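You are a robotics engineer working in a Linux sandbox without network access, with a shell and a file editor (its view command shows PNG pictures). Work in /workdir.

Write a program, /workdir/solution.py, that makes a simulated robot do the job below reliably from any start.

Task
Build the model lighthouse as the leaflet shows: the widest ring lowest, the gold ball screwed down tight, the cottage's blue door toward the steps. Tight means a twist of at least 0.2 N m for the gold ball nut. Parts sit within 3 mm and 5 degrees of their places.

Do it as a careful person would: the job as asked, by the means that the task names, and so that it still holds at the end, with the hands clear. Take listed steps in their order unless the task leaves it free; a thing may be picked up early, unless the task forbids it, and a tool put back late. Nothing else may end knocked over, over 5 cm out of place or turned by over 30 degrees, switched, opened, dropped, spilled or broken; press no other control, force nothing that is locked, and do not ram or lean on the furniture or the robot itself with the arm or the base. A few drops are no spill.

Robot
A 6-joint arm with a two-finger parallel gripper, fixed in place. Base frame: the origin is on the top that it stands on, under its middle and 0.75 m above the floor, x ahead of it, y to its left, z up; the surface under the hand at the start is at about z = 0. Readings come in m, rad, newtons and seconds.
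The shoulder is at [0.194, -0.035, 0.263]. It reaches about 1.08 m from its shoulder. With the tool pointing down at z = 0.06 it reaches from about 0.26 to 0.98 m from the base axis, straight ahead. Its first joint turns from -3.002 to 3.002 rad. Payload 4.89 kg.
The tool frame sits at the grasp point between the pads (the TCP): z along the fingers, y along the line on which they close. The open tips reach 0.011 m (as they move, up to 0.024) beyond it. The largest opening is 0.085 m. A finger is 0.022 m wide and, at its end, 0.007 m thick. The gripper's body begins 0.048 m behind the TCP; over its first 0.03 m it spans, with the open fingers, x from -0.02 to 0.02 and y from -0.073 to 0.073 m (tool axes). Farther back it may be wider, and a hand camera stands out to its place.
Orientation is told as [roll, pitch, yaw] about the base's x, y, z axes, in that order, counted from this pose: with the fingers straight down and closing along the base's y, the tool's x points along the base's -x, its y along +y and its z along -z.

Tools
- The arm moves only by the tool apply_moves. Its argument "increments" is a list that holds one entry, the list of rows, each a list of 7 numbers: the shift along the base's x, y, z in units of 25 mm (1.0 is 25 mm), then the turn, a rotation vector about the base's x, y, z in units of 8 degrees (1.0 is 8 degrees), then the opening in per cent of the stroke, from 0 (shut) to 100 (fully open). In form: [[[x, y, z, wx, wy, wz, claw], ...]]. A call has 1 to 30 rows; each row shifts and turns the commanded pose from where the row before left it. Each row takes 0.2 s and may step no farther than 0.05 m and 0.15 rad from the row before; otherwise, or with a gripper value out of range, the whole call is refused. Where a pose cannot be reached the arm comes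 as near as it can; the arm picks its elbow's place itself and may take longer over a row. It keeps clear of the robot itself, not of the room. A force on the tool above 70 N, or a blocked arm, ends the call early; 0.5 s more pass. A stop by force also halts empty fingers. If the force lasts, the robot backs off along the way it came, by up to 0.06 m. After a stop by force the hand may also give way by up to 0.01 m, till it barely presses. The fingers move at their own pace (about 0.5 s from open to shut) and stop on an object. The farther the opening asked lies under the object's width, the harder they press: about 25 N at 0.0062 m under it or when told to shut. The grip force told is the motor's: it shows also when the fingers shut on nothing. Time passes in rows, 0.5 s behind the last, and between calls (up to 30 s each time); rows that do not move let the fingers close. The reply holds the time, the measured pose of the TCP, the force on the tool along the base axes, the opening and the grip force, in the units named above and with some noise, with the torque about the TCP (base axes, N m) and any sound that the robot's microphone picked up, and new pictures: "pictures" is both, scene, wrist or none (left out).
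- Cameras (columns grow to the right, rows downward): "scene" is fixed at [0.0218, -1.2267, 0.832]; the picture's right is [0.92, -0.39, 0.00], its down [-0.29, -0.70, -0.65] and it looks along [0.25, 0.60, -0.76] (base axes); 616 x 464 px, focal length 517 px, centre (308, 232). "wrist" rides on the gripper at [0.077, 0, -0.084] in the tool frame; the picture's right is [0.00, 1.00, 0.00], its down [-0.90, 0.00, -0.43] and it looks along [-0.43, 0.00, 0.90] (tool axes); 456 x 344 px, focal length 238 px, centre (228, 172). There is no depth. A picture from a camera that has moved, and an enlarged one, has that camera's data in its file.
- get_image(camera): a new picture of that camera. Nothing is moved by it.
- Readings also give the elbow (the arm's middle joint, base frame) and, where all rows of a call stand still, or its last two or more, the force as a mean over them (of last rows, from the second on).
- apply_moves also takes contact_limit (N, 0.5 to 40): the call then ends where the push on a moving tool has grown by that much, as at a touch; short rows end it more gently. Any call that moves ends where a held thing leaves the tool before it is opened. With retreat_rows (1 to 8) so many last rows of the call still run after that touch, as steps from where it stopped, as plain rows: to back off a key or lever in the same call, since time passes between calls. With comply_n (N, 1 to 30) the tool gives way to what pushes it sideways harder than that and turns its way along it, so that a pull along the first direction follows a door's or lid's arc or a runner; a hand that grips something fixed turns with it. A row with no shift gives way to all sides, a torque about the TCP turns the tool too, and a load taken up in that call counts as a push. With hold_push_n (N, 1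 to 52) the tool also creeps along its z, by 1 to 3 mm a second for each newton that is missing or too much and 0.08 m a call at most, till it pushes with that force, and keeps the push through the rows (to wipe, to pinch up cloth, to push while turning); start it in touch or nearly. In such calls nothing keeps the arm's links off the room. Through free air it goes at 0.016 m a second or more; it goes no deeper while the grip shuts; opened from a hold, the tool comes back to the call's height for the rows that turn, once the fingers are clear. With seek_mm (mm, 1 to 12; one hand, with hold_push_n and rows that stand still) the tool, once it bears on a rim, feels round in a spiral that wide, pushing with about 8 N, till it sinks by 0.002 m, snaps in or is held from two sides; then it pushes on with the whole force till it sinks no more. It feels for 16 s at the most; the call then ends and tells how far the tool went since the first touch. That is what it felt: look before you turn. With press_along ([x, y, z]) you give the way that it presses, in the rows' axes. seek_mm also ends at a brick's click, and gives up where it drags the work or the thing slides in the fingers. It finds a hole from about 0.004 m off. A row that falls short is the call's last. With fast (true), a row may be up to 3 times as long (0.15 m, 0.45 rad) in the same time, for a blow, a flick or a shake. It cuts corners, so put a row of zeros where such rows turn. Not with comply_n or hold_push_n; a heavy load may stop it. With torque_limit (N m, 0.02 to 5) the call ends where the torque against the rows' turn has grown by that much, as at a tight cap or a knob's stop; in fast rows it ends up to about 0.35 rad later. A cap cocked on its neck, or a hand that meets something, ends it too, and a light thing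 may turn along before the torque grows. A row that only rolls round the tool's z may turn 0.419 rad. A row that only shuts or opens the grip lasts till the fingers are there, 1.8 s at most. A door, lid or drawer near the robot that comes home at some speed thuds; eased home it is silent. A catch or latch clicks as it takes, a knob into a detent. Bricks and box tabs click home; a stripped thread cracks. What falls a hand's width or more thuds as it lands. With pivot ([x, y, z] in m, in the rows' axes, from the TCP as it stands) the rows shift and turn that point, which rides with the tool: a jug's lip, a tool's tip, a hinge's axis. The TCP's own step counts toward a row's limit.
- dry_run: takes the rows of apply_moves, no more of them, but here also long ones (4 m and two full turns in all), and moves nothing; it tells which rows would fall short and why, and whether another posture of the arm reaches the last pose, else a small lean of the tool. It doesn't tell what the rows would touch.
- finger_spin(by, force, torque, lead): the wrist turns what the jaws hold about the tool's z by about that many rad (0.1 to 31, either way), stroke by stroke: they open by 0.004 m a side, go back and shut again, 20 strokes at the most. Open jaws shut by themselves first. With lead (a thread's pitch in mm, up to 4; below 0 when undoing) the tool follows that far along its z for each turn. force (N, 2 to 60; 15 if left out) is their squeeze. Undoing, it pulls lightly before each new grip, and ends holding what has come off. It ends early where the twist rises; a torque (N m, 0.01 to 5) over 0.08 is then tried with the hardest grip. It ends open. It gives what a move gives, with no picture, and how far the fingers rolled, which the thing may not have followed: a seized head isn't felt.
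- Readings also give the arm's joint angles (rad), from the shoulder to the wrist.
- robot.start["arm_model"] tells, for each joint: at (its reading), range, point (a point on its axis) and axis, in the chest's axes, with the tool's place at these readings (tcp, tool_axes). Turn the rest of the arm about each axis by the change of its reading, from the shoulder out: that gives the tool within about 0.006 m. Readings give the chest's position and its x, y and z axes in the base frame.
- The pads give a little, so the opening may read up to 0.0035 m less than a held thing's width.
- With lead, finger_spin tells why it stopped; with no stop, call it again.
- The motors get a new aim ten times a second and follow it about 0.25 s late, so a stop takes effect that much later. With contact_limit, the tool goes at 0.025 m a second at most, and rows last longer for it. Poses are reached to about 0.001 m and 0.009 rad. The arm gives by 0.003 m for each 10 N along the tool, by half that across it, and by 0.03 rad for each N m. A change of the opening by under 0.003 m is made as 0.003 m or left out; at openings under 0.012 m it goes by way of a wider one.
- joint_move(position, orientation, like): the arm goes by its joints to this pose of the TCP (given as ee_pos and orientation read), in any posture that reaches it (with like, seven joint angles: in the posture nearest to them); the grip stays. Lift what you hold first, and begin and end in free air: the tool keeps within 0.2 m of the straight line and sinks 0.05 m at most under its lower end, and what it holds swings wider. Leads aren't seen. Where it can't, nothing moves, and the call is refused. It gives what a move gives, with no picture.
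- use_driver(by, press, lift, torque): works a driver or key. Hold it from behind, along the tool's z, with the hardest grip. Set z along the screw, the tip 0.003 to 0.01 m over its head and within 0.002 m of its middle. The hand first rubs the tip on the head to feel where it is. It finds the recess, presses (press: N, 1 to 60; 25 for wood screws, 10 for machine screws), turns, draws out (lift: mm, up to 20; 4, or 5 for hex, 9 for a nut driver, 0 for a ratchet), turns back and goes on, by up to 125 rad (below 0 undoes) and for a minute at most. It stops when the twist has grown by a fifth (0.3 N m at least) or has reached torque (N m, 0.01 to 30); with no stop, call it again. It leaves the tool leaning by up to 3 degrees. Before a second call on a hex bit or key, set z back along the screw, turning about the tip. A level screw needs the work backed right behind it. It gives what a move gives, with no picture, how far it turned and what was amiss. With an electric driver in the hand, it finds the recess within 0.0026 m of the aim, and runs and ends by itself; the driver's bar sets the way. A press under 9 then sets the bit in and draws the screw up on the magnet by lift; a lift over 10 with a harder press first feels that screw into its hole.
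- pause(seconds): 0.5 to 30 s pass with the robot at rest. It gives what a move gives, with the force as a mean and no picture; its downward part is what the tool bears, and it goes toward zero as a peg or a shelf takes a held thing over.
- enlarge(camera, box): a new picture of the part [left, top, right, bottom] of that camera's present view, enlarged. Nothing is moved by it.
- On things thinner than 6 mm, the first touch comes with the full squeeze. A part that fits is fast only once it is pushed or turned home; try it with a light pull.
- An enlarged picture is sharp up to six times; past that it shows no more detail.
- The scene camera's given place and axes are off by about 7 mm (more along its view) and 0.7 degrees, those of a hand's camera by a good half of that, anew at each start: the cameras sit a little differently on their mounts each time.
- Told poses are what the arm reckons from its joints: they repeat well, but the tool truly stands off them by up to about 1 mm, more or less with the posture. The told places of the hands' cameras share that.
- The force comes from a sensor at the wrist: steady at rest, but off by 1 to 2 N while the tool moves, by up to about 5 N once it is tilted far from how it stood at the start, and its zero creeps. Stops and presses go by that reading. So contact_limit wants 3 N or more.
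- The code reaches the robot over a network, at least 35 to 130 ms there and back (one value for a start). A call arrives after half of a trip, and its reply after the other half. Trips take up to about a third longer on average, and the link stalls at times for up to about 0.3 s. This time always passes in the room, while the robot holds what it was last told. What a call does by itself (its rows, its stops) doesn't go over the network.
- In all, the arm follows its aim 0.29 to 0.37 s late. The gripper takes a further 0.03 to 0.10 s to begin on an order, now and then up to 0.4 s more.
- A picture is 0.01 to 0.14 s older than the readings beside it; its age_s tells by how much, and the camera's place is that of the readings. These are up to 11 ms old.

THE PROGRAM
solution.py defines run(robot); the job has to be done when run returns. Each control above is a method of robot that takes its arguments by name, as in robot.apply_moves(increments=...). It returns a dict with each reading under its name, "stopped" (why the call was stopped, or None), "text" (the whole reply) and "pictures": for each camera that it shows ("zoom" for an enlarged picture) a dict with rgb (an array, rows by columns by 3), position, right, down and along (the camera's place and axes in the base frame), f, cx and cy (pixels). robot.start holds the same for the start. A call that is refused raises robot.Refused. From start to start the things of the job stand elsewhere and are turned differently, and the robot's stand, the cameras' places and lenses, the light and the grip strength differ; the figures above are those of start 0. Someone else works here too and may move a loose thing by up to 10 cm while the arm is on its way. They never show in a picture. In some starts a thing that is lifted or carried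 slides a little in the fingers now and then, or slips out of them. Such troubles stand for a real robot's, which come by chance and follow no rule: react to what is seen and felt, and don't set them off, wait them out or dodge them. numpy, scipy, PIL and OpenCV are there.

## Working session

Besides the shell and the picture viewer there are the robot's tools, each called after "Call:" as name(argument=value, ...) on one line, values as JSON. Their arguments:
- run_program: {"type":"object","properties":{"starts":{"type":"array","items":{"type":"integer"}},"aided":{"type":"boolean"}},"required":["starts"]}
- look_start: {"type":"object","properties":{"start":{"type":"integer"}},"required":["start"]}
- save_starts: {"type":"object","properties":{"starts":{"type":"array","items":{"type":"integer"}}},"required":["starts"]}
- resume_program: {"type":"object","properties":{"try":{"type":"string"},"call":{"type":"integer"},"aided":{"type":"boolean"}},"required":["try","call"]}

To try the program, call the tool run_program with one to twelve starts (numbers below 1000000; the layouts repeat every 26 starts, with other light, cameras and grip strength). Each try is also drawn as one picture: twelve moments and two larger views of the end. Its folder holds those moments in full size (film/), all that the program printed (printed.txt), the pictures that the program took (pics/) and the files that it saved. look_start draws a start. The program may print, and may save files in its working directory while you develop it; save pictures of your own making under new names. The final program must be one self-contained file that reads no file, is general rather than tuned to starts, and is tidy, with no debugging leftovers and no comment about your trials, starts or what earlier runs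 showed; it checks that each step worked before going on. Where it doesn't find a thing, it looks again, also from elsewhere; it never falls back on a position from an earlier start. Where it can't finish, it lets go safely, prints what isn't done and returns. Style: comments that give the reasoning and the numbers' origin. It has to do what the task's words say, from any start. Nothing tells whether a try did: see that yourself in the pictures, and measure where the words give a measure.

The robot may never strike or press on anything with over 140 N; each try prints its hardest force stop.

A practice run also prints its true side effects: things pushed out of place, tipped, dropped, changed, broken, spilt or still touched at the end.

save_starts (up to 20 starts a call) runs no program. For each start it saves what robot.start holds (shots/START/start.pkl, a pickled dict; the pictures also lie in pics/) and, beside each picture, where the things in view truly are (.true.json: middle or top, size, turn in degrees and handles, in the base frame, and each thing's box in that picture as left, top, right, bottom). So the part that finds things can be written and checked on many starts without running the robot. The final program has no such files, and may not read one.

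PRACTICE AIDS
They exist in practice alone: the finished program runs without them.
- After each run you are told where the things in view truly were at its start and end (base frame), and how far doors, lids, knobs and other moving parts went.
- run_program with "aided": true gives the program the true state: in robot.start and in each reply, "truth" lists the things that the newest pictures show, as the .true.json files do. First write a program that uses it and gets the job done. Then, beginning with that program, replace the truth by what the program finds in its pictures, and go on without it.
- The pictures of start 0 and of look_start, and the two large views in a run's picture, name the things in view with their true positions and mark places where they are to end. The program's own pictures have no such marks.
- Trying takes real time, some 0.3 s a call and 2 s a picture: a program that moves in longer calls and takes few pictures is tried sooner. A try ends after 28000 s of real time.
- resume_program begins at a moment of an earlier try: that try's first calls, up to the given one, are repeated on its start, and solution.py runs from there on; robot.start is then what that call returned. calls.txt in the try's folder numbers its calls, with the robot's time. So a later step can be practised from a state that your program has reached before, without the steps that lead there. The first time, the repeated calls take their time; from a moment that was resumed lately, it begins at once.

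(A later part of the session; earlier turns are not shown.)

View /workdir/v/a.png

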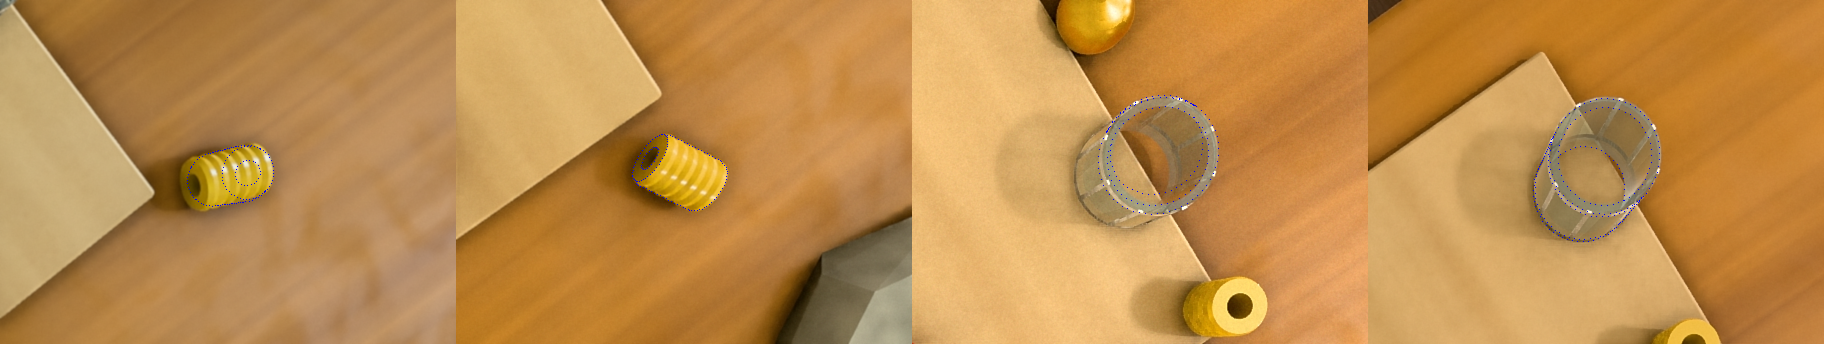

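```bash
cd /workdir && ls src && wc -l src/*.py && cat mk.sh && cat src/a_geom.py src/b_shape.py
```

```text
a_geom.py
b_shape.py
c_models.py
d_view.py
e_arm.py
f_world.py
g_plan.py
h_search.py
h_sweep.py
h_tell.py
i_eyes.py
k_job.py
y_dev.py
z_aid.py
z_exp.py
z_t.py
    98 src/a_geom.py
   211 src/b_shape.py
   226 src/c_models.py
   206 src/d_view.py
   124 src/e_arm.py
   148 src/f_world.py
    93 src/g_plan.py
   165 src/h_search.py
    92 src/h_sweep.py
   102 src/h_tell.py
    97 src/i_eyes.py
   321 src/k_job.py
    44 src/y_dev.py
    36 src/z_aid.py
    25 src/z_exp.py
    41 src/z_t.py
  2029 total
#!/bin/bash
cd /workdir; cat src/[a-w]_*.py $(for f in "$@"; do echo src/$f.py; done) > solution.py; python3 -c "import solution" && wc -l solution.py
import functools
import itertools

import cv2
import numpy as np
from scipy.spatial import ConvexHull
from scipy.spatial.transform import Rotation

MM = 1e-3
DEG = np.pi / 180
EX, EY, UP = np.eye(3)


# ----------------------------------------------------------------------------
# Poses (4 x 4 matrices)
# ----------------------------------------------------------------------------

def unit(v):
    v = np.asarray(v, float)
    return v / np.maximum(np.linalg.norm(v, axis=-1, keepdims=True), 1e-12)


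def turn(rotvec):
    return Rotation.from_rotvec(rotvec).as_matrix()


def rotvec_of(rot):
    return Rotation.from_matrix(rot).as_rotvec()


def pose(rot=None, at=(0, 0, 0)):
    out = np.eye(4)
    if rot is not None:
        out[:3, :3] = rot
    out[:3, 3] = at
    return out


def inverse(p):
    return pose(p[:3, :3].T, -p[:3, :3].T @ p[:3, 3])


def apply(p, points):
    return np.asarray(points, float) @ p[:3, :3].T + p[:3, 3]


def shifted(p, by):
    return pose(p[:3, :3], p[:3, 3] + by)


def nudged(p, step):
    """The pose shifted by step[:3] and turned by step[3:] about its own origin."""
    return pose(turn(step[3:]) @ p[:3, :3], p[:3, 3] + step[:3])


def turned_about(p, pivot, rotvec):
    rot = turn(rotvec)
    return pose(rot, pivot - rot @ pivot) @ p


def step_between(a, b):
    return np.r_[b[:3, 3] - a[:3, 3], rotvec_of(b[:3, :3] @ a[:3, :3].T)]


def swing(a, b):
    """The smallest rotation that takes direction a to direction b."""
    axis = np.cross(a, b)
    if np.linalg.norm(axis) < 1e-9:
        axis = np.cross(a, EX if abs(a[0]) < 0.9 else EY)
    return turn(unit(axis) * angle(a, b))


def angle(a, b):
    return float(np.arccos(np.clip(unit(a) @ unit(b), -1, 1)))


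def heading(v):
    return float(np.arctan2(v[1], v[0]))


def level(azimuth):
    return np.array([np.cos(azimuth), np.sin(azimuth), 0.0])


def wrap(a):
    return (a + np.pi) % (2 * np.pi) - np.pi


def gap(a, b):
    """Distance and angle between two poses."""
    return np.linalg.norm(step_between(a, b).reshape(2, 3), axis=1)


def line_points(a, b, step):
    """Points along a line, evenly spread, none at its ends."""
    a, b = np.asarray(a, float), np.asarray(b, float)
    n = max(1, int(round(np.linalg.norm(b - a) / step)))
    return a + (np.arange(n)[:, None] + 0.5) / n * (b - a)


# ----------------------------------------------------------------------------
# Shapes. Each can tell which points lie inside it, which edges a camera would
# see on it, and gives points on its skin for clearance checks.
# ----------------------------------------------------------------------------

class Lathe:
    """A solid of revolution about z. The profile is (radius, height) in mm,
    anticlockwise. Corners blunter than `crease` show only as an outline.
    A corner in a straight run is a painted line. Without `floor` its lower
    end is a mere cut, with no edge."""

    def __init__(self, profile, crease=28 * DEG, step=2.0 * MM, floor=True):
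        self.profile = np.array(profile, float) * MM
        self.step, self.floor = step, floor
        ahead = np.roll(self.profile, -1, 0) - self.profile
        self.normal = unit(np.c_[ahead[:, 1], -ahead[:, 0]])
        bend = (self.normal * np.roll(self.normal, 1, 0)).sum(1)
        self.sharp = (bend < np.cos(crease)) | (bend > 0.99999)
        self.low = self.profile.min(0) * [0, 1] - [0, MM]
        self.cell = 0.1 * MM
        size = np.ceil((self.profile.max(0) + MM - self.low) / self.cell).astype(int)
        self.solid = np.zeros(size[::-1], np.uint8)
        cv2.fillPoly(self.solid, [np.round((self.profile - self.low) / self.cell).astype(np.int32)], 1)
        # Shrunk a little, so that an edge does not hide itself.
        self.solid = cv2.erode(self.solid, np.ones((5, 5), np.uint8))

    def inside(self, points):
        col = np.minimum(np.hypot(points[..., 0], points[..., 1]) / self.cell, self.solid.shape[1] - 1)
        row = np.clip((points[..., 2] - self.low[1]) / self.cell, 0, self.solid.shape[0] - 1)
        return self.solid[row.astype(int), col.astype(int)] > 0

    def edges(self, eye):
        points, tangents = [], []
        rho, toward = max(np.hypot(eye[0], eye[1]), 1e-9), heading(eye)
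        for k, (r, z) in enumerate(self.profile):
            if r > 0 and (self.floor or z > self.profile[0, 1]):
                count = max(20, int(2 * np.pi * r / self.step))
                phi = (np.arange(count) + 0.5) * 2 * np.pi / count
                facing = [n[0] * (rho * np.cos(phi - toward) - r) + n[1] * (eye[2] - z) > 0
                          for n in (self.normal[k - 1], self.normal[k])]
                if self.sharp[k]:
                    phi = phi[facing[0] | facing[1]]
                else:
                    phi = phi[facing[0] != facing[1]]
                points.append(np.c_[r * np.cos(phi), r * np.sin(phi), np.full(len(phi), z)])
                tangents.append(np.c_[-np.sin(phi), np.cos(phi), np.zeros(len(phi))])
            # The two lines at which the view grazes the cone up to the next corner.
            nr, nz = self.normal[k]
            if nr > 0.05:
                graze = (r - nz * (eye[2] - z) / nr) / rho
                if abs(graze) < 1:
                    r1, z1 = self.profile[(k + 1) % len(self.profile)]
                    for side in (-1, 1):
                        out = level(toward + side * np.arccos(graze))
                        a, b = r * out + z * UP, r1 * out + z1 * UP
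                        points.append(line_points(a, b, self.step))
                        tangents.append(np.tile(unit(b - a), (len(points[-1]), 1)))
        return np.vstack(points), np.vstack(tangents)

    def skin(self, step):
        out = []
        for a, b in zip(self.profile, np.roll(self.profile, -1, 0)):
            for r, z in np.vstack([a, line_points(a, b, step)[:int(np.linalg.norm(b - a) > step) * 99]]):
                phi = np.linspace(0, 2 * np.pi, max(1, int(2 * np.pi * r / step)), endpoint=False)
                out.append(np.c_[r * np.cos(phi), r * np.sin(phi), np.full(len(phi), z)])
        return np.vstack(out)


class Block:
    """A convex solid given by its corners (mm). `shown` picks the edges to look for."""

    def __init__(self, corners, step=2.0 * MM, shown=None):
        self.corners = np.array(corners, float) * MM
        hull = ConvexHull(self.corners)
        self.faces = hull.simplices
        self.planes = np.unique(np.round(hull.equations, 6), axis=0)
        points, tangents, sides = [np.zeros((0, 3))], [np.zeros((0, 3))], [np.zeros((0, 2, 4))]
        for i, j in itertools.combinations(range(len(self.faces)), 2):
            shared = np.intersect1d(self.faces[i], self.faces[j])
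            if len(shared) == 2 and hull.equations[i, :3] @ hull.equations[j, :3] < 0.97:
                a, b = self.corners[shared]
                if shown is None or shown(a / MM, b / MM):
                    points.append(line_points(a, b, step))
                    tangents.append(np.tile(unit(b - a), (len(points[-1]), 1)))
                    sides.append(np.tile(hull.equations[[i, j]], (len(points[-1]), 1, 1)))
        self.points, self.tangents, self.sides = map(np.concatenate, (points, tangents, sides))

    def inside(self, points):
        return (points @ self.planes[:, :3].T + self.planes[:, 3] < -0.2 * MM).all(-1)

    def edges(self, eye):
        seen = (self.sides @ np.append(eye, 1) > 0).any(1)
        return self.points[seen], self.tangents[seen]

    def hull(self):
        return Hull.around(self.corners, self.planes[:, :3])

    def skin(self, step):
        out = [self.corners]
        for a, b, c in self.corners[self.faces]:
            n = int(max(np.linalg.norm(b - a), np.linalg.norm(c - a), np.linalg.norm(c - b)) / step) + 1
            i, j = np.nonzero(np.add.outer(np.arange(n + 1), np.arange(n + 1)) <= n)
            out.append(a + np.outer(i / n, b - a) + np.outer(j / n, c - a))
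        return np.vstack(out)


class Lines:
    """Edges without a body (mm). With `facing` they show from that side only."""

    def __init__(self, lines, step=2.0 * MM, facing=None):
        lines = np.array(lines, float) * MM
        runs = [line_points(a, b, step) for a, b in lines]
        self.points = np.vstack(runs)
        self.tangents = np.vstack([np.tile(unit(b - a), (len(run), 1)) for (a, b), run in zip(lines, runs)])
        self.facing = facing

    def inside(self, points):
        return np.zeros(points.shape[:-1], bool)

    def edges(self, eye):
        if self.facing is None:
            return self.points, self.tangents
        seen = unit(eye - self.points) @ self.facing > 0.15
        return self.points[seen], self.tangents[seen]

    def skin(self, step):
        return np.zeros((0, 3))


class Shape:
    """Several solids as one thing."""

    def __init__(self, *solids, grain=3 * MM):
        self.solids = solids
        self.round = all(isinstance(solid, Lathe) for solid in solids)
        points = np.vstack([s.skin(grain) for s in solids])
        self.skin = points[np.unique(np.round(points / grain * 1.3), axis=0, return_index=True)[1]]
        self.outer = points[ConvexHull(points).vertices]
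        self.hull = Hull.around(self.outer)
        self.middle = (points.min(0) + points.max(0)) / 2
        self.radius = float(np.linalg.norm(points - self.middle, axis=1).max())

    def hides(self, points, eye, steps=44):
        """Which of the points this thing hides from the eye (all in its own frame)."""
        ray = unit(eye - points)
        offset = points - self.middle
        mid = -(offset * ray).sum(1)
        half = np.sqrt(np.maximum(mid ** 2 - (offset ** 2).sum(1) + self.radius ** 2, 0))
        near = np.maximum(mid - half, 0)
        far = np.minimum(mid + half, np.linalg.norm(eye - points, axis=1))
        hidden = far > near
        if hidden.any():
            # Steps are short near the point, where thin walls matter most.
            share = np.linspace(0.04, 1, steps) ** 1.5
            along = near[hidden, None] + (far - near)[hidden, None] * share
            probes = points[hidden, None] + along[..., None] * ray[hidden, None]
            hidden[hidden] = np.any([s.inside(probes).any(1) for s in self.solids], axis=0)
        return hidden

    def edges(self, eye, most=None):
        points, tangents = map(np.vstack, zip(*[s.edges(eye) for s in self.solids]))
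        if most and len(points) > most:
            some = np.linspace(0, len(points) - 1, most).astype(int)
            points, tangents = points[some], tangents[some]
        seen = ~self.hides(points, eye)
        return points[seen], tangents[seen]


class Hull:
    """A convex stand-in for a thing, for clearances and for what it hides."""

    # 16 directions round the axis at three heights, and the poles: within 2 % on a cylinder.
    SIDES = np.array([np.cos(e) * level(a) + np.sin(e) * UP for a in np.arange(16) * np.pi / 8
                      for e in (-np.pi / 4, 0, np.pi / 4)] + [UP, -UP])

    def __init__(self, normals, limits, middle, radius):
        self.normals, self.limits, self.middle, self.radius = normals, limits, middle, radius

    @classmethod
    def around(cls, points, sides=SIDES):
        middle = (points.min(0) + points.max(0)) / 2
        return cls(sides, (points @ sides.T).max(0), middle, np.linalg.norm(points - middle, axis=1).max())

    def at(self, where):
        normals = self.normals @ where[:3, :3].T
        return Hull(normals, self.limits + normals @ where[:3, 3], apply(where, self.middle), self.radius)

    def grown(self, by):
        return Hull(self.normals, self.limits + by, self.middle, self.radius + by)

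    def distance(self, points):
        return (points @ self.normals.T - self.limits).max(-1)

    def cuts(self, points, eye):
        """Which sight lines from these points to the eye pass through it."""
        room = self.limits - points @ self.normals.T
        rate = (eye - points) @ self.normals.T
        share = room / np.where(np.abs(rate) < 1e-12, 1e-12, rate)
        enters = np.where(rate < 0, share, 0).max(1)
        leaves = np.where(rate >= 0, share, 1).min(1)
        return np.maximum(enters, 0) < np.minimum(leaves, 1)


def box(x, y, z):
    return list(itertools.product(x, y, z))


def loop(points):
    return [(a, b) for a, b in zip(points, list(points[1:]) + [points[0]])]
```

```bash
cd /workdir && cat src/c_models.py src/d_view.py
```

```text
# ----------------------------------------------------------------------------
# The hand and the kit. Sizes are in mm, measured from close pictures; a part's
# origin is the middle of its underside.
# ----------------------------------------------------------------------------

STROKE = 0.085
CAMERA_AT = np.array([0.077, 0.0, -0.084])
CAMERA_AXES = np.array([[0, 1, 0], unit([-0.90, 0, -0.43]), unit([-0.43, 0, 0.90])]).T
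DOWNWARD = np.diag([-1.0, 1.0, -1.0])       # the tool's axes at orientation [0, 0, 0]
PAD_HALF_WIDTH, PAD_LENGTH = 11 * MM, 37.5 * MM


def fingertip(opening):
    """How far the tips reach beyond the TCP: they swing on 57 mm links, 11.5 mm out when open."""
    return np.sqrt(0.057 ** 2 - (opening / 2 - 5.2 * MM) ** 2) - 31.6 * MM


def pointing(azimuth, lean=0.0):
    """The tool's axes with its camera looking toward `azimuth`. Leaning lowers the camera."""
    return turn(azimuth * UP) @ turn(-lean * EY) @ DOWNWARD


class Hand:
    """The gripper and its camera at one opening, in the tool's frame."""

    def __init__(self, opening):
        y, tip = opening / 2 / MM, fingertip(opening) / MM
        fingers, body = [], []
        for s in (-1, 1):
            pad = (s * y, s * (y + 6.5))
            fingers += [box((-11, 11), pad, (tip - 37.5, tip - 2.5)) + box((-8.5, 8.5), pad, (tip,)),
                        box((-7.5, 7.5), (s * y, s * (y + 13)), (tip - 40, tip - 6))]
            body += [box((-19.5, 19.5), (s * (y + 3), s * (y + 19)), (tip - 37,))
                     + box((-13.5, 13.5), (s * (y + 31),), (tip - 45, tip - 57))
                     + box((-19.5, 19.5), (s * 12, s * 68), (-72, -90))]
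        body += [box((-20, 20), (-22, 22), (-48,)) + box((-30, 30), (-41, 41), (-82, -98)),
                 [r * level(a) + z * UP for a in np.arange(12) * np.pi / 6 for r, z in ((39, -92), (46, -200))],
                 box((-54, -31), (-17, 17), (-119, -81)),
                 [(x, s, z) for s in (-13, 13) for x, z in ((69, -90), (87, -81), (97, -104), (76, -114))],
                 [(x, s, z) for s in (-7, 7) for x, z in ((35, -112), (70, -98), (76, -112), (37, -126))]]
        blocks = [Block(corners) for corners in fingers + body]
        self.hulls = [block.hull() for block in blocks]
        # Points 5 mm apart cannot straddle the 8 mm rod. The body keeps 3 mm more room than the fingers.
        skins = [block.skin(5 * MM) for block in blocks]
        points = np.vstack(skins)
        spare = np.repeat([0] * len(fingers) + [3 * MM] * len(body), [len(skin) for skin in skins])
        keep = np.unique(np.round(points / (5 * MM)), axis=0, return_index=True)[1]
        keep = keep[np.min([hull.distance(points[keep]) for hull in self.hulls], axis=0) > -MM]
        corners = np.vstack([block.corners for block in blocks])
        corner_spare = np.repeat([0] * len(fingers) + [3 * MM] * len(body), [len(b.corners) for b in blocks])
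        self.fine = np.c_[np.vstack([points[keep], corners]), np.r_[spare[keep], corner_spare]]
        # For a quick first sifting: the corners, and the middle plane that the rod would cross.
        middle = keep[(np.abs(points[keep, 1]) < 2.5 * MM) & (points[keep, 2] > -0.125)]
        self.rough = np.c_[np.vstack([points[middle], corners]), np.r_[spare[middle], corner_spare]]


@functools.lru_cache(None)
def _hand(millimetres):
    return Hand(millimetres * MM)


def hand(opening):
    return _hand(int(round(min(opening, STROKE) / MM)))


HAND_CORNERS = np.array([(*p, 1) for p in hand(STROKE).rough[ConvexHull(hand(STROKE).rough[:, :3]).vertices, :3]])


class Grip:
    """Where the tool stands in a part's frame, the part's width there, and how poor the hold is."""

    def __init__(self, tool, width, flaw):
        self.tool, self.width, self.flaw = tool, width, flaw


def side_grips(width, band, azimuths=(0,), leans=(0, 15, 25, 35, 42, 50, 65, 90, 115, 135)):
    """Grips across a part, whose sides can be held between the two heights of `band` (mm).

    The pads meet the part along an upright line; the more of it they cover (up to 14 mm), and
    the nearer it runs to their middle, the firmer the hold."""
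    low, high = np.array(band) * MM
    line = np.linspace(low, high, 40)
    wanted = min(14 * MM, high - low)
    tip, grips = fingertip(width * MM), []
    for lean in np.unique(np.r_[leans, np.negative(leans)]) * DEG:
        rot = pointing(0, lean)
        for across, height in itertools.product((0, -5 * MM, 5 * MM), np.arange(low - 6 * MM, high + 4 * MM, 2 * MM)):
            tool = pose(rot, height * UP - rot @ [across, 0, tip - 9 * MM * np.sin(lean) ** 2])
            x, _, z = apply(inverse(tool), line[:, None] * UP).T
            covered = (high - low) * np.mean((np.abs(x) < PAD_HALF_WIDTH - MM) & (z < tip - 0.5 * MM))
            if covered > 0.5 * wanted:
                flaw = 3 * max(1 - covered / wanted, 0) + 60 * abs(across) + 0.5 * abs(lean)
                grips += [Grip(pose(turn(a * DEG * UP)) @ tool, width * MM, flaw) for a in azimuths]
    return grips


def end_grips(height):
    """The grip by both ends, which only serves to move a lying part out of a corner."""
    rot = np.c_[EY, UP, EX]
    return [Grip(pose(rot, height * MM / 2 * UP - (fingertip(height * MM) - 6 * MM) * EX), height * MM, 3.0)]


class Kind:
    """One piece of the kit.

    seat: where it belongs in the rock's frame (mm). alike: turns that leave it as it was.
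    rests: the directions (own frame) that can point down when it lies on the table, upright first."""

    def __init__(self, name, shape, colour, seat=(0, 0, 0), grips=(), alike=None, rests=(-UP,)):
        self.name, self.shape, self.colour = name, shape, colour
        self.seat = pose(None, np.array(seat) * MM)
        self.grips = sorted(grips, key=lambda grip: grip.flaw)
        self.alike = np.array(ALL_ROUND if alike is None else alike)
        self.round = len(self.alike) >= len(ALL_ROUND)
        self.rests = unit(rests)
        self.height = self.shape.outer[:, 2].max()

    def resting(self, rot, spot, floor=0.0):
        """The pose, turned so, with its middle over the spot and its lowest point on the floor."""
        at = np.r_[spot[:2], 0] - rot @ self.shape.middle
        at[2] = floor - (self.shape.outer @ rot[2]).min()
        return pose(rot, at)

    def __str__(self):
        return self.name


def middle_of(kind, where):
    return apply(where, kind.shape.middle)


ALL_ROUND = [pose(turn(a * UP)) for a in np.arange(24) * 15 * DEG]
HALF_ROUND = ALL_ROUND[::12]
BORE = 4.5
ROCK_TOP, ROD_TOP, RING_HEIGHT = 24, 223, 26
DECK = ROCK_TOP + 5 * RING_HEIGHT           # where the gallery stands
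PLINTH_AT = (95, -0.6)


def ring_kind(k, name, colour):
    """The tower tapers by 2.3 mm in radius from ring to ring."""
    foot, top = 30.05 - 2.3 * k, 27.45 - 2.3 * k
    shape = Shape(Lathe([(BORE, 0), (foot - 0.7, 0), (foot, 0.8), (top, RING_HEIGHT), (BORE, RING_HEIGHT)]))
    return Kind(name, shape, colour, (0, 0, ROCK_TOP + k * RING_HEIGHT), side_grips(2 * foot - 1, (2, 25)),
                rests=[-UP, (1, 0, 0.1), UP])


def cottage_shape():
    walls = [box((-26, 26), (15, 19), (0, 30)), box((-26, 26), (-19, -15), (0, 30)),
             box((22, 26), (-19, 19), (0, 30)), box((-26, -22), (-19, 19), (0, 30))]
    edges = [side for x, y in ((26, 19), (22, 15)) for z in (0, 30)
             for side in loop([(x, y, z), (-x, y, z), (-x, -y, z), (x, -y, z)])]
    edges += [((x, y, 0), (x, y, 30)) for x in (-26, 26) for y in (-19, 19)]
    return Shape(*[Block(wall, shown=lambda a, b: False) for wall in walls], Lines(edges))


def either_way_up(height):
    return ALL_ROUND + [pose(turn(np.pi * EY), height * MM * UP) @ spin for spin in ALL_ROUND]


RINGS = [ring_kind(k, name + " ring", name.split()[1]) for k, name in enumerate(
    ["widest white", "wide red", "middle white", "narrow red", "narrowest white"])]
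COTTAGE = Kind("cottage", cottage_shape(), "white", (*PLINTH_AT, ROCK_TOP),
               side_grips(38, (2, 29), (0, 180)) + side_grips(52, (2, 29), (90, 270)),
               ALL_ROUND[:1], [-UP, EY, -EY, EX, -EX, UP])
COTTAGE_ROOF = Kind("cottage roof",
                    Shape(Block(box((-29, 29), (-22, 22), (6, 11)) + box((-29, 29), (0,), (25,))),
                          Block(box((-4, 4), (-4, 4), (20, 33))), Block(box((-21, 21), (-14, 14), (0, 6.5)))),
                    "brick", (*PLINTH_AT, ROCK_TOP + 24),
                    side_grips(58, (7, 20), (90,)) + side_grips(44, (6, 11), leans=(0, 15, 25)),
                    HALF_ROUND, [-UP, EX, (0, 0.77, 0.63)])
GALLERY = Kind("gallery",
               Shape(Lathe([(BORE, 0), (27.5, 0), (28.5, 1.2), (28.5, 4.1), (15.2, 4.1), (13.65, 8), (BORE, 8)]),
                     Lathe([(26.7, 13.8), (28.5, 13.8), (28.5, 15.2), (26.7, 15.2)])),
               "dark", (0, 0, DECK), side_grips(57, (2, 15)), rests=[-UP, EX, UP])
LENS = Kind("lens", Shape(Lathe([(BORE, 0), (9.4, 0), (10.2, 2), (10.2, 22), (9.4, 24), (BORE, 24)], step=1.2 * MM)),
            "yellow", (0, 0, DECK + 8), side_grips(20.4, (2, 23)) + end_grips(24),
            either_way_up(24), [-UP, EX])
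GLASS = Kind("lantern glass", Shape(Lathe([(16, 0), (18.9, 0), (18.9, 3), (18.9, 29), (18.9, 32), (16, 32)])),
             "glass", (0, 0, DECK + 4), side_grips(37.8, (2, 31)), either_way_up(32), [-UP, EX])
ROUND_ROOF = Kind("round roof", Shape(Lathe([(BORE, 0), (23.3, 0), (24, 0.8), (24, 7.8), (9.35, 21), (BORE, 21)])),
                  "red", (0, 0, DECK + 36), side_grips(48, (2, 7.5)), rests=[-UP, (0.67, 0, 0.74), UP])
NUT = Kind("gold ball nut",
           Shape(Lathe([(0, 20), (4, 12), (4, 0), (9, 0), (9, 2.7), (11.2, 3.5), (13, 7.9), (13, 14.5),
                        (11.3, 18.2), (7.7, 21.1), (0, 23)], crease=55 * DEG, step=1.2 * MM)),
           "gold", (0, 0, DECK + 57), side_grips(26, (7, 15.5)) + end_grips(23),
           rests=[(np.sin(a), 0, -np.cos(a)) for a in np.array([0, 60, 87, 116, 148]) * DEG])

# The leaflet's steps 2 to 13; step 1 is the rock, which stands ready.
PARTS = [COTTAGE, COTTAGE_ROOF, *RINGS, GALLERY, LENS, GLASS, ROUND_ROOF, NUT]

# The rock's origin is under its rod, with x toward the plinth and the steps on the -y side.
ROCK_BODY = Block([(x, y, ROCK_TOP) for x, y in [
    (-52, 7.5), (-13, 46.3), (20, 49), (88, 42.8), (138.8, 12.5), (143.8, -11.3), (117.8, -53.8), (60.6, -78),
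    (32.5, -80.6), (-32, -58.4), (-51, -14.4)]] + [(x, y, 0) for x, y in [
        (-66, 4), (-64, -17), (-41, -62), (34, -89), (100, -66), (131, -56), (154.5, -7), (147, 19), (92, 50),
        (24, 56.6), (-15, 53.5), (-27, 49)]], step=5 * MM)
PLINTH = Block([(PLINTH_AT[0] + x, PLINTH_AT[1] + y, z) for x, y, z in
                box((-20.85, 20.85), (-13.75, 13.75), (31.5,)) + box((-21.9, 21.9), (-14.8, 14.8), (ROCK_TOP,))],
               step=1.5 * MM, shown=lambda a, b: abs(a[2] - b[2]) < 0.1)
STEPS = Block(box((82.7, 106.7), (-80.4, -60), (23.7,)) + box((82.7, 106.7), (-93, -60), (0, 8)),
              shown=lambda a, b: False)
TOP_STEP = Lines(loop([(82.7, -70, 23.7), (82.7, -80.4, 23.7), (106.7, -80.4, 23.7), (106.7, -61, 23.7)])[:3])


def rod_from(height):
    """The rod above that height: M8, with a chamfered end 6 mm across."""
    return Lathe([(0, height), (4, height), (4, ROD_TOP - 2.7), (3.03, ROD_TOP), (0, ROD_TOP)],
                 crease=60 * DEG, step=1.5 * MM if height > DECK else 4 * MM, floor=False)


ROCK = Kind("rock", Shape(ROCK_BODY, PLINTH, STEPS, TOP_STEP, rod_from(ROCK_TOP), grain=6 * MM), "grey",
            alike=ALL_ROUND[:1])
ROCK_MARKS = Shape(PLINTH, TOP_STEP, rod_from(ROCK_TOP), grain=6 * MM)     # its crisp features
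ROD_END = Shape(rod_from(ROD_TOP - 25))
ROCK_HULLS = [ROCK_BODY.hull(), PLINTH.hull(), STEPS.hull(), Shape(rod_from(ROCK_TOP)).hull]

BOARD_TOP = 8 * MM
BOARD = Kind("board", Shape(Block(box((-130, 130), (-90, 90), (0, 8)), 6 * MM, lambda a, b: min(a[2], b[2]) > 7),
                            grain=20 * MM), "board", alike=HALF_ROUND)
# The leaflet's origin is the middle of its lower edge; it leans away along x.
LEAFLET_BODY = Block([(x, y, z) for y in (-210, 210) for x, z in ((0, 0), (0, 3), (191, 266), (195, 266), (195, 0))],
                     8 * MM, lambda a, b: all(p[0] < 192 and p[2] > 1 for p in (a, b)))
LEAFLET = Kind("leaflet", Shape(LEAFLET_BODY, grain=40 * MM), "print", alike=ALL_ROUND[:1])


# ----------------------------------------------------------------------------
# Pictures, and fitting a shape's edges to them
# ----------------------------------------------------------------------------

class Mount:
    """How a camera truly sits: a shift and a turn (its own axes) from where it is told to be."""

    def __init__(self):
        self.error = np.zeros(6)

    def pose(self):
        return pose(turn(self.error[3:]), self.error[:3])


class View:
    """A picture with its camera. `screens` are the hulls of things that may block the view."""

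    def __init__(self, picture, mount, screens=()):
        self.picture, self.mount, self.screens = picture, mount, list(screens)
        self.rgb = np.asarray(picture["rgb"], np.float32)
        # Edges are sought on a square-root scale, on which dark ones count as much as bright ones.
        self.tone = 20 * np.sqrt(self.rgb + 8)
        self.f = picture["f"]
        self.centre = np.array([picture["cx"], picture["cy"]]) - 0.5    # pixel k spans k to k + 1
        self.size = np.array(self.rgb.shape[1::-1])
        left, _, right = np.linalg.svd(np.c_[picture["right"], picture["down"], picture["along"]])
        self.told = pose(left @ right, picture["position"])
        self._blurred, self._open = {}, None

    @property
    def eye(self):
        return self.told @ self.mount.pose()

    def project(self, points):
        local = apply(inverse(self.eye), points)
        return self.centre + self.f * local[..., :2] / np.maximum(local[..., 2:], 1e-3)

    def frames(self, pixels, margin=0):
        return ((pixels >= margin) & (pixels <= self.size - 1 - margin)).all(-1)

    def ray(self, pixels):
        flat = (np.asarray(pixels, float) - self.centre) / self.f
        return np.concatenate([flat, np.ones_like(flat[..., :1])], -1) @ self.eye[:3, :3].T

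    def on_level(self, pixels, height):
        """Where the rays through these pixels meet a level plane."""
        ray, eye = self.ray(pixels), self.eye[:3, 3]
        return eye + ray * ((height - eye[2]) / np.minimum(ray[..., 2:], -1e-3))

    def scale(self, point):
        """Pixels to the metre at that point."""
        return self.f / max(apply(inverse(self.eye), point)[2], 0.02)

    def tones(self, pixels, sigma):
        sigma = round(2 * sigma) / 2
        if sigma not in self._blurred:
            self._blurred[sigma] = cv2.GaussianBlur(self.tone, (0, 0), sigma)
        flat = np.asarray(pixels, np.float32).reshape(-1, pixels.shape[-2], 2)
        out = cv2.remap(self._blurred[sigma], flat, None, cv2.INTER_LINEAR, borderMode=cv2.BORDER_REPLICATE)
        return out.reshape(pixels.shape[:-1] + (3,))

    def colours(self, pixels):
        return (self.tones(pixels, 1.0) / 20) ** 2 - 8

    def shows(self, pixels):
        """Which of these pixels are in the picture and not taken up by the hand."""
        if self._open is None:
            every = np.stack(np.meshgrid(*[np.arange(0, n, 4) for n in self.size]), -1)
            near = self.eye[:3, 3] + 0.15 * unit(self.ray(every))
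            self._open = ~self.blocked(near.reshape(-1, 3)).reshape(every.shape[:2])
            self._open = cv2.erode(self._open.astype(np.uint8), np.ones((5, 5), np.uint8)) > 0
        cells = np.clip(pixels / 4 + 0.5, 0, np.array(self._open.shape[::-1]) - 1).astype(int)
        return self.frames(pixels) & self._open[cells[..., 1], cells[..., 0]]

    def blocked(self, points):
        out = np.zeros(len(points), bool)
        for hull in self.screens:
            out |= hull.cuts(points, self.eye[:3, 3])
        return out


def direction_of(view, point):
    return unit(view.eye[:3, 3] - point)


class Trace:
    """A shape's edge points in one view, each with the picture's edges that lie near it."""

    CHOICES = 3

    def __init__(self, view, shape, where, reach):
        self.view = view
        local, tangent = shape.edges(apply(inverse(where), view.eye[:3, 3]))
        self.expected = len(local)
        points = apply(where, local)
        pixels = view.project(points)
        along = view.project(points + 0.1 * MM * tangent @ where[:3, :3].T) - pixels
        self.scale = view.f / np.maximum(apply(inverse(view.eye), points)[:, 2], 0.02)
        # An edge seen end-on has no direction in the picture.
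        keep = view.frames(pixels, 3) & (np.linalg.norm(along, axis=1) > 0.02 * MM * self.scale)
        keep[keep] = ~view.blocked(points[keep])
        self.local, self.pixels, self.scale = local[keep], pixels[keep], self.scale[keep]
        along = unit(along[keep])
        self.normal = np.c_[-along[:, 1], along[:, 0]]
        self.offset = self.strength = np.zeros((0, self.CHOICES))
        if len(self.local):
            self._search(along, reach * np.median(self.scale) + 2.5)

    def _search(self, along, reach_px):
        stride = max(1.0, reach_px / 24)
        count = int(reach_px / stride) + 2
        steps = np.arange(-count, count + 1) * stride
        line = self.pixels[:, None] + steps[:, None] * self.normal[:, None]
        rows = [self.view.tones(line + k * stride * along[:, None], stride) for k in (-1.5, 0, 1.5)]
        mean = sum(rows) / 3
        across = np.linalg.norm(mean[:, 2:] - mean[:, :-2], axis=2) / 2
        # A true edge changes across its line, not along it: this drops edges that merely cross.
        lengthwise = np.linalg.norm(rows[2] - rows[0], axis=2)[:, 1:-1] / 3
        before, here, after = across[:, :-2], across[:, 1:-1], across[:, 2:]
        peak = (here >= before) & (here > after) & self.view.frames(line[:, 2:-2], 1)
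        strength = np.where(peak, np.maximum(here - 2 * lengthwise[:, 1:-1], 0), 0)
        offset = steps[2:-2] + stride * 0.5 * (before - after) / np.minimum(before - 2 * here + after, -1e-6)
        best = np.argsort(-strength, axis=1)[:, :self.CHOICES]
        self.offset = np.take_along_axis(offset, best, 1)
        # Grain and wood figure stay under about 2 grey levels a pixel; from 8 on an edge is plain.
        self.strength = np.clip((np.take_along_axis(strength, best, 1) - 1.5) / 6, 0, 1)

    def misfit(self, where, slack):
        """Each point's distance (m) from its likeliest edge, and how far that match is trusted."""
        moved = ((self.view.project(apply(where, self.local)) - self.pixels) * self.normal).sum(1)
        off = (moved[:, None] - self.offset) / self.scale[:, None]
        trust = self.strength * np.exp(-0.5 * off ** 2 / (slack ** 2 + (0.6 / self.scale[:, None]) ** 2))
        best = trust.argmax(1)[:, None]
        return np.take_along_axis(off, best, 1)[:, 0], np.take_along_axis(trust, best, 1)[:, 0]

    def slopes(self, where):
        """How the misfits change with the thing's pose and with the camera's mount."""
        points, eye = apply(where, self.local), self.view.eye
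        seen = apply(inverse(eye), points)
        push = np.c_[self.normal, -(self.normal * seen[:, :2]).sum(1) / seen[:, 2]]
        world = push @ eye[:3, :3].T
        return np.c_[world, np.cross(points - where[:3, 3], world)], -np.c_[push, np.cross(seen, push)]


class Fit:
    """A pose with its evidence. The pictures hold `count` of the shape's edge points, which is
    the share `seen` of them all; the share `score` of these lie on an edge."""

    def __init__(self, where, shifts, trust, expected):
        self.pose, self.shifts, self.count = where, shifts, len(trust)
        self.score, self.seen = float(trust.sum() / max(len(trust), 12)), len(trust) / max(expected, 1)

    @property
    def latest(self):
        """The pose as the arm reckons it in the posture of the last view."""
        return shifted(self.pose, self.shifts[-1])


def best_fit(fits):
    return max(fits, key=lambda one: one.score)


FREE = np.array([0.02, 0.02, 0.02, 0.5, 0.5, 0.5])      # how far a pose may stray from its guess
FLAT = np.array([0.02, 0.02, 1e-3, 1e-4, 1e-4, 0.5])    # ... when the thing is known to lie level


def fit(shape, guess, views, reach, spread=FREE, finest=0.15 * MM, mount=None):
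    """Pull the shape's edges onto the pictures' edges, from up to `reach` away.

    The arm's told pose is off by up to a millimetre, differently for each view, so every
    view may shift by about that much. With `mount`, the camera's seat is
    solved for too (the task gives about 4 mm and 0.4 degrees for it)."""
    where, shifts = guess.copy(), np.zeros((len(views), 3))
    sigma = np.r_[spread, [4 * MM] * 3, [0.4 * DEG] * 3,
                  np.repeat([0.6 * MM if len(views) > 1 else 1e-6], 3 * len(views))]
    slack, last = reach / 2, 0
    while last < 2:
        last += slack <= finest
        traces = [Trace(view, shape, shifted(where, shift), 2.5 * slack) for view, shift in zip(views, shifts)]
        for _ in range(3):
            state = np.r_[step_between(guess, where), mount.error if mount else np.zeros(6), shifts.ravel()]
            normal, pull = np.diag(sigma ** -2.0), state / sigma ** 2
            if shape.round:     # its turn about its own axis cannot be seen, so it is held
                normal[3:6, 3:6] += 1e10 * np.outer(where[:3, 2], where[:3, 2])
            for k, trace in enumerate(traces):
                if len(trace.local) < 8:
                    continue
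                off, trust = trace.misfit(shifted(where, shifts[k]), slack)
                by_pose, by_mount = trace.slopes(shifted(where, shifts[k]))
                rows = np.zeros((len(off), len(sigma)))
                rows[:, :6], rows[:, 12 + 3 * k:15 + 3 * k] = by_pose, by_pose[:, :3]
                if mount:
                    rows[:, 6:12] = by_mount
                # Neighbouring points err together: a view counts as 60 measurements at the most.
                weight = trust * min(1, 60 / len(off)) / ((slack / 2) ** 2 + (0.3 / trace.scale) ** 2)
                normal += rows.T @ (rows * weight[:, None])
                pull += rows.T @ (off * weight)
            step = -np.linalg.solve(normal, pull)
            where, shifts = nudged(where, step[:6]), shifts + step[12:].reshape(-1, 3)
            if mount:
                mount.error = mount.error + step[6:12]
        slack = max(slack * 0.6, finest)
    trust = np.concatenate([t.misfit(shifted(where, s), 1.5 * finest)[1] for t, s in zip(traces, shifts)])
    return Fit(where, shifts, trust, sum(trace.expected for trace in traces))
```

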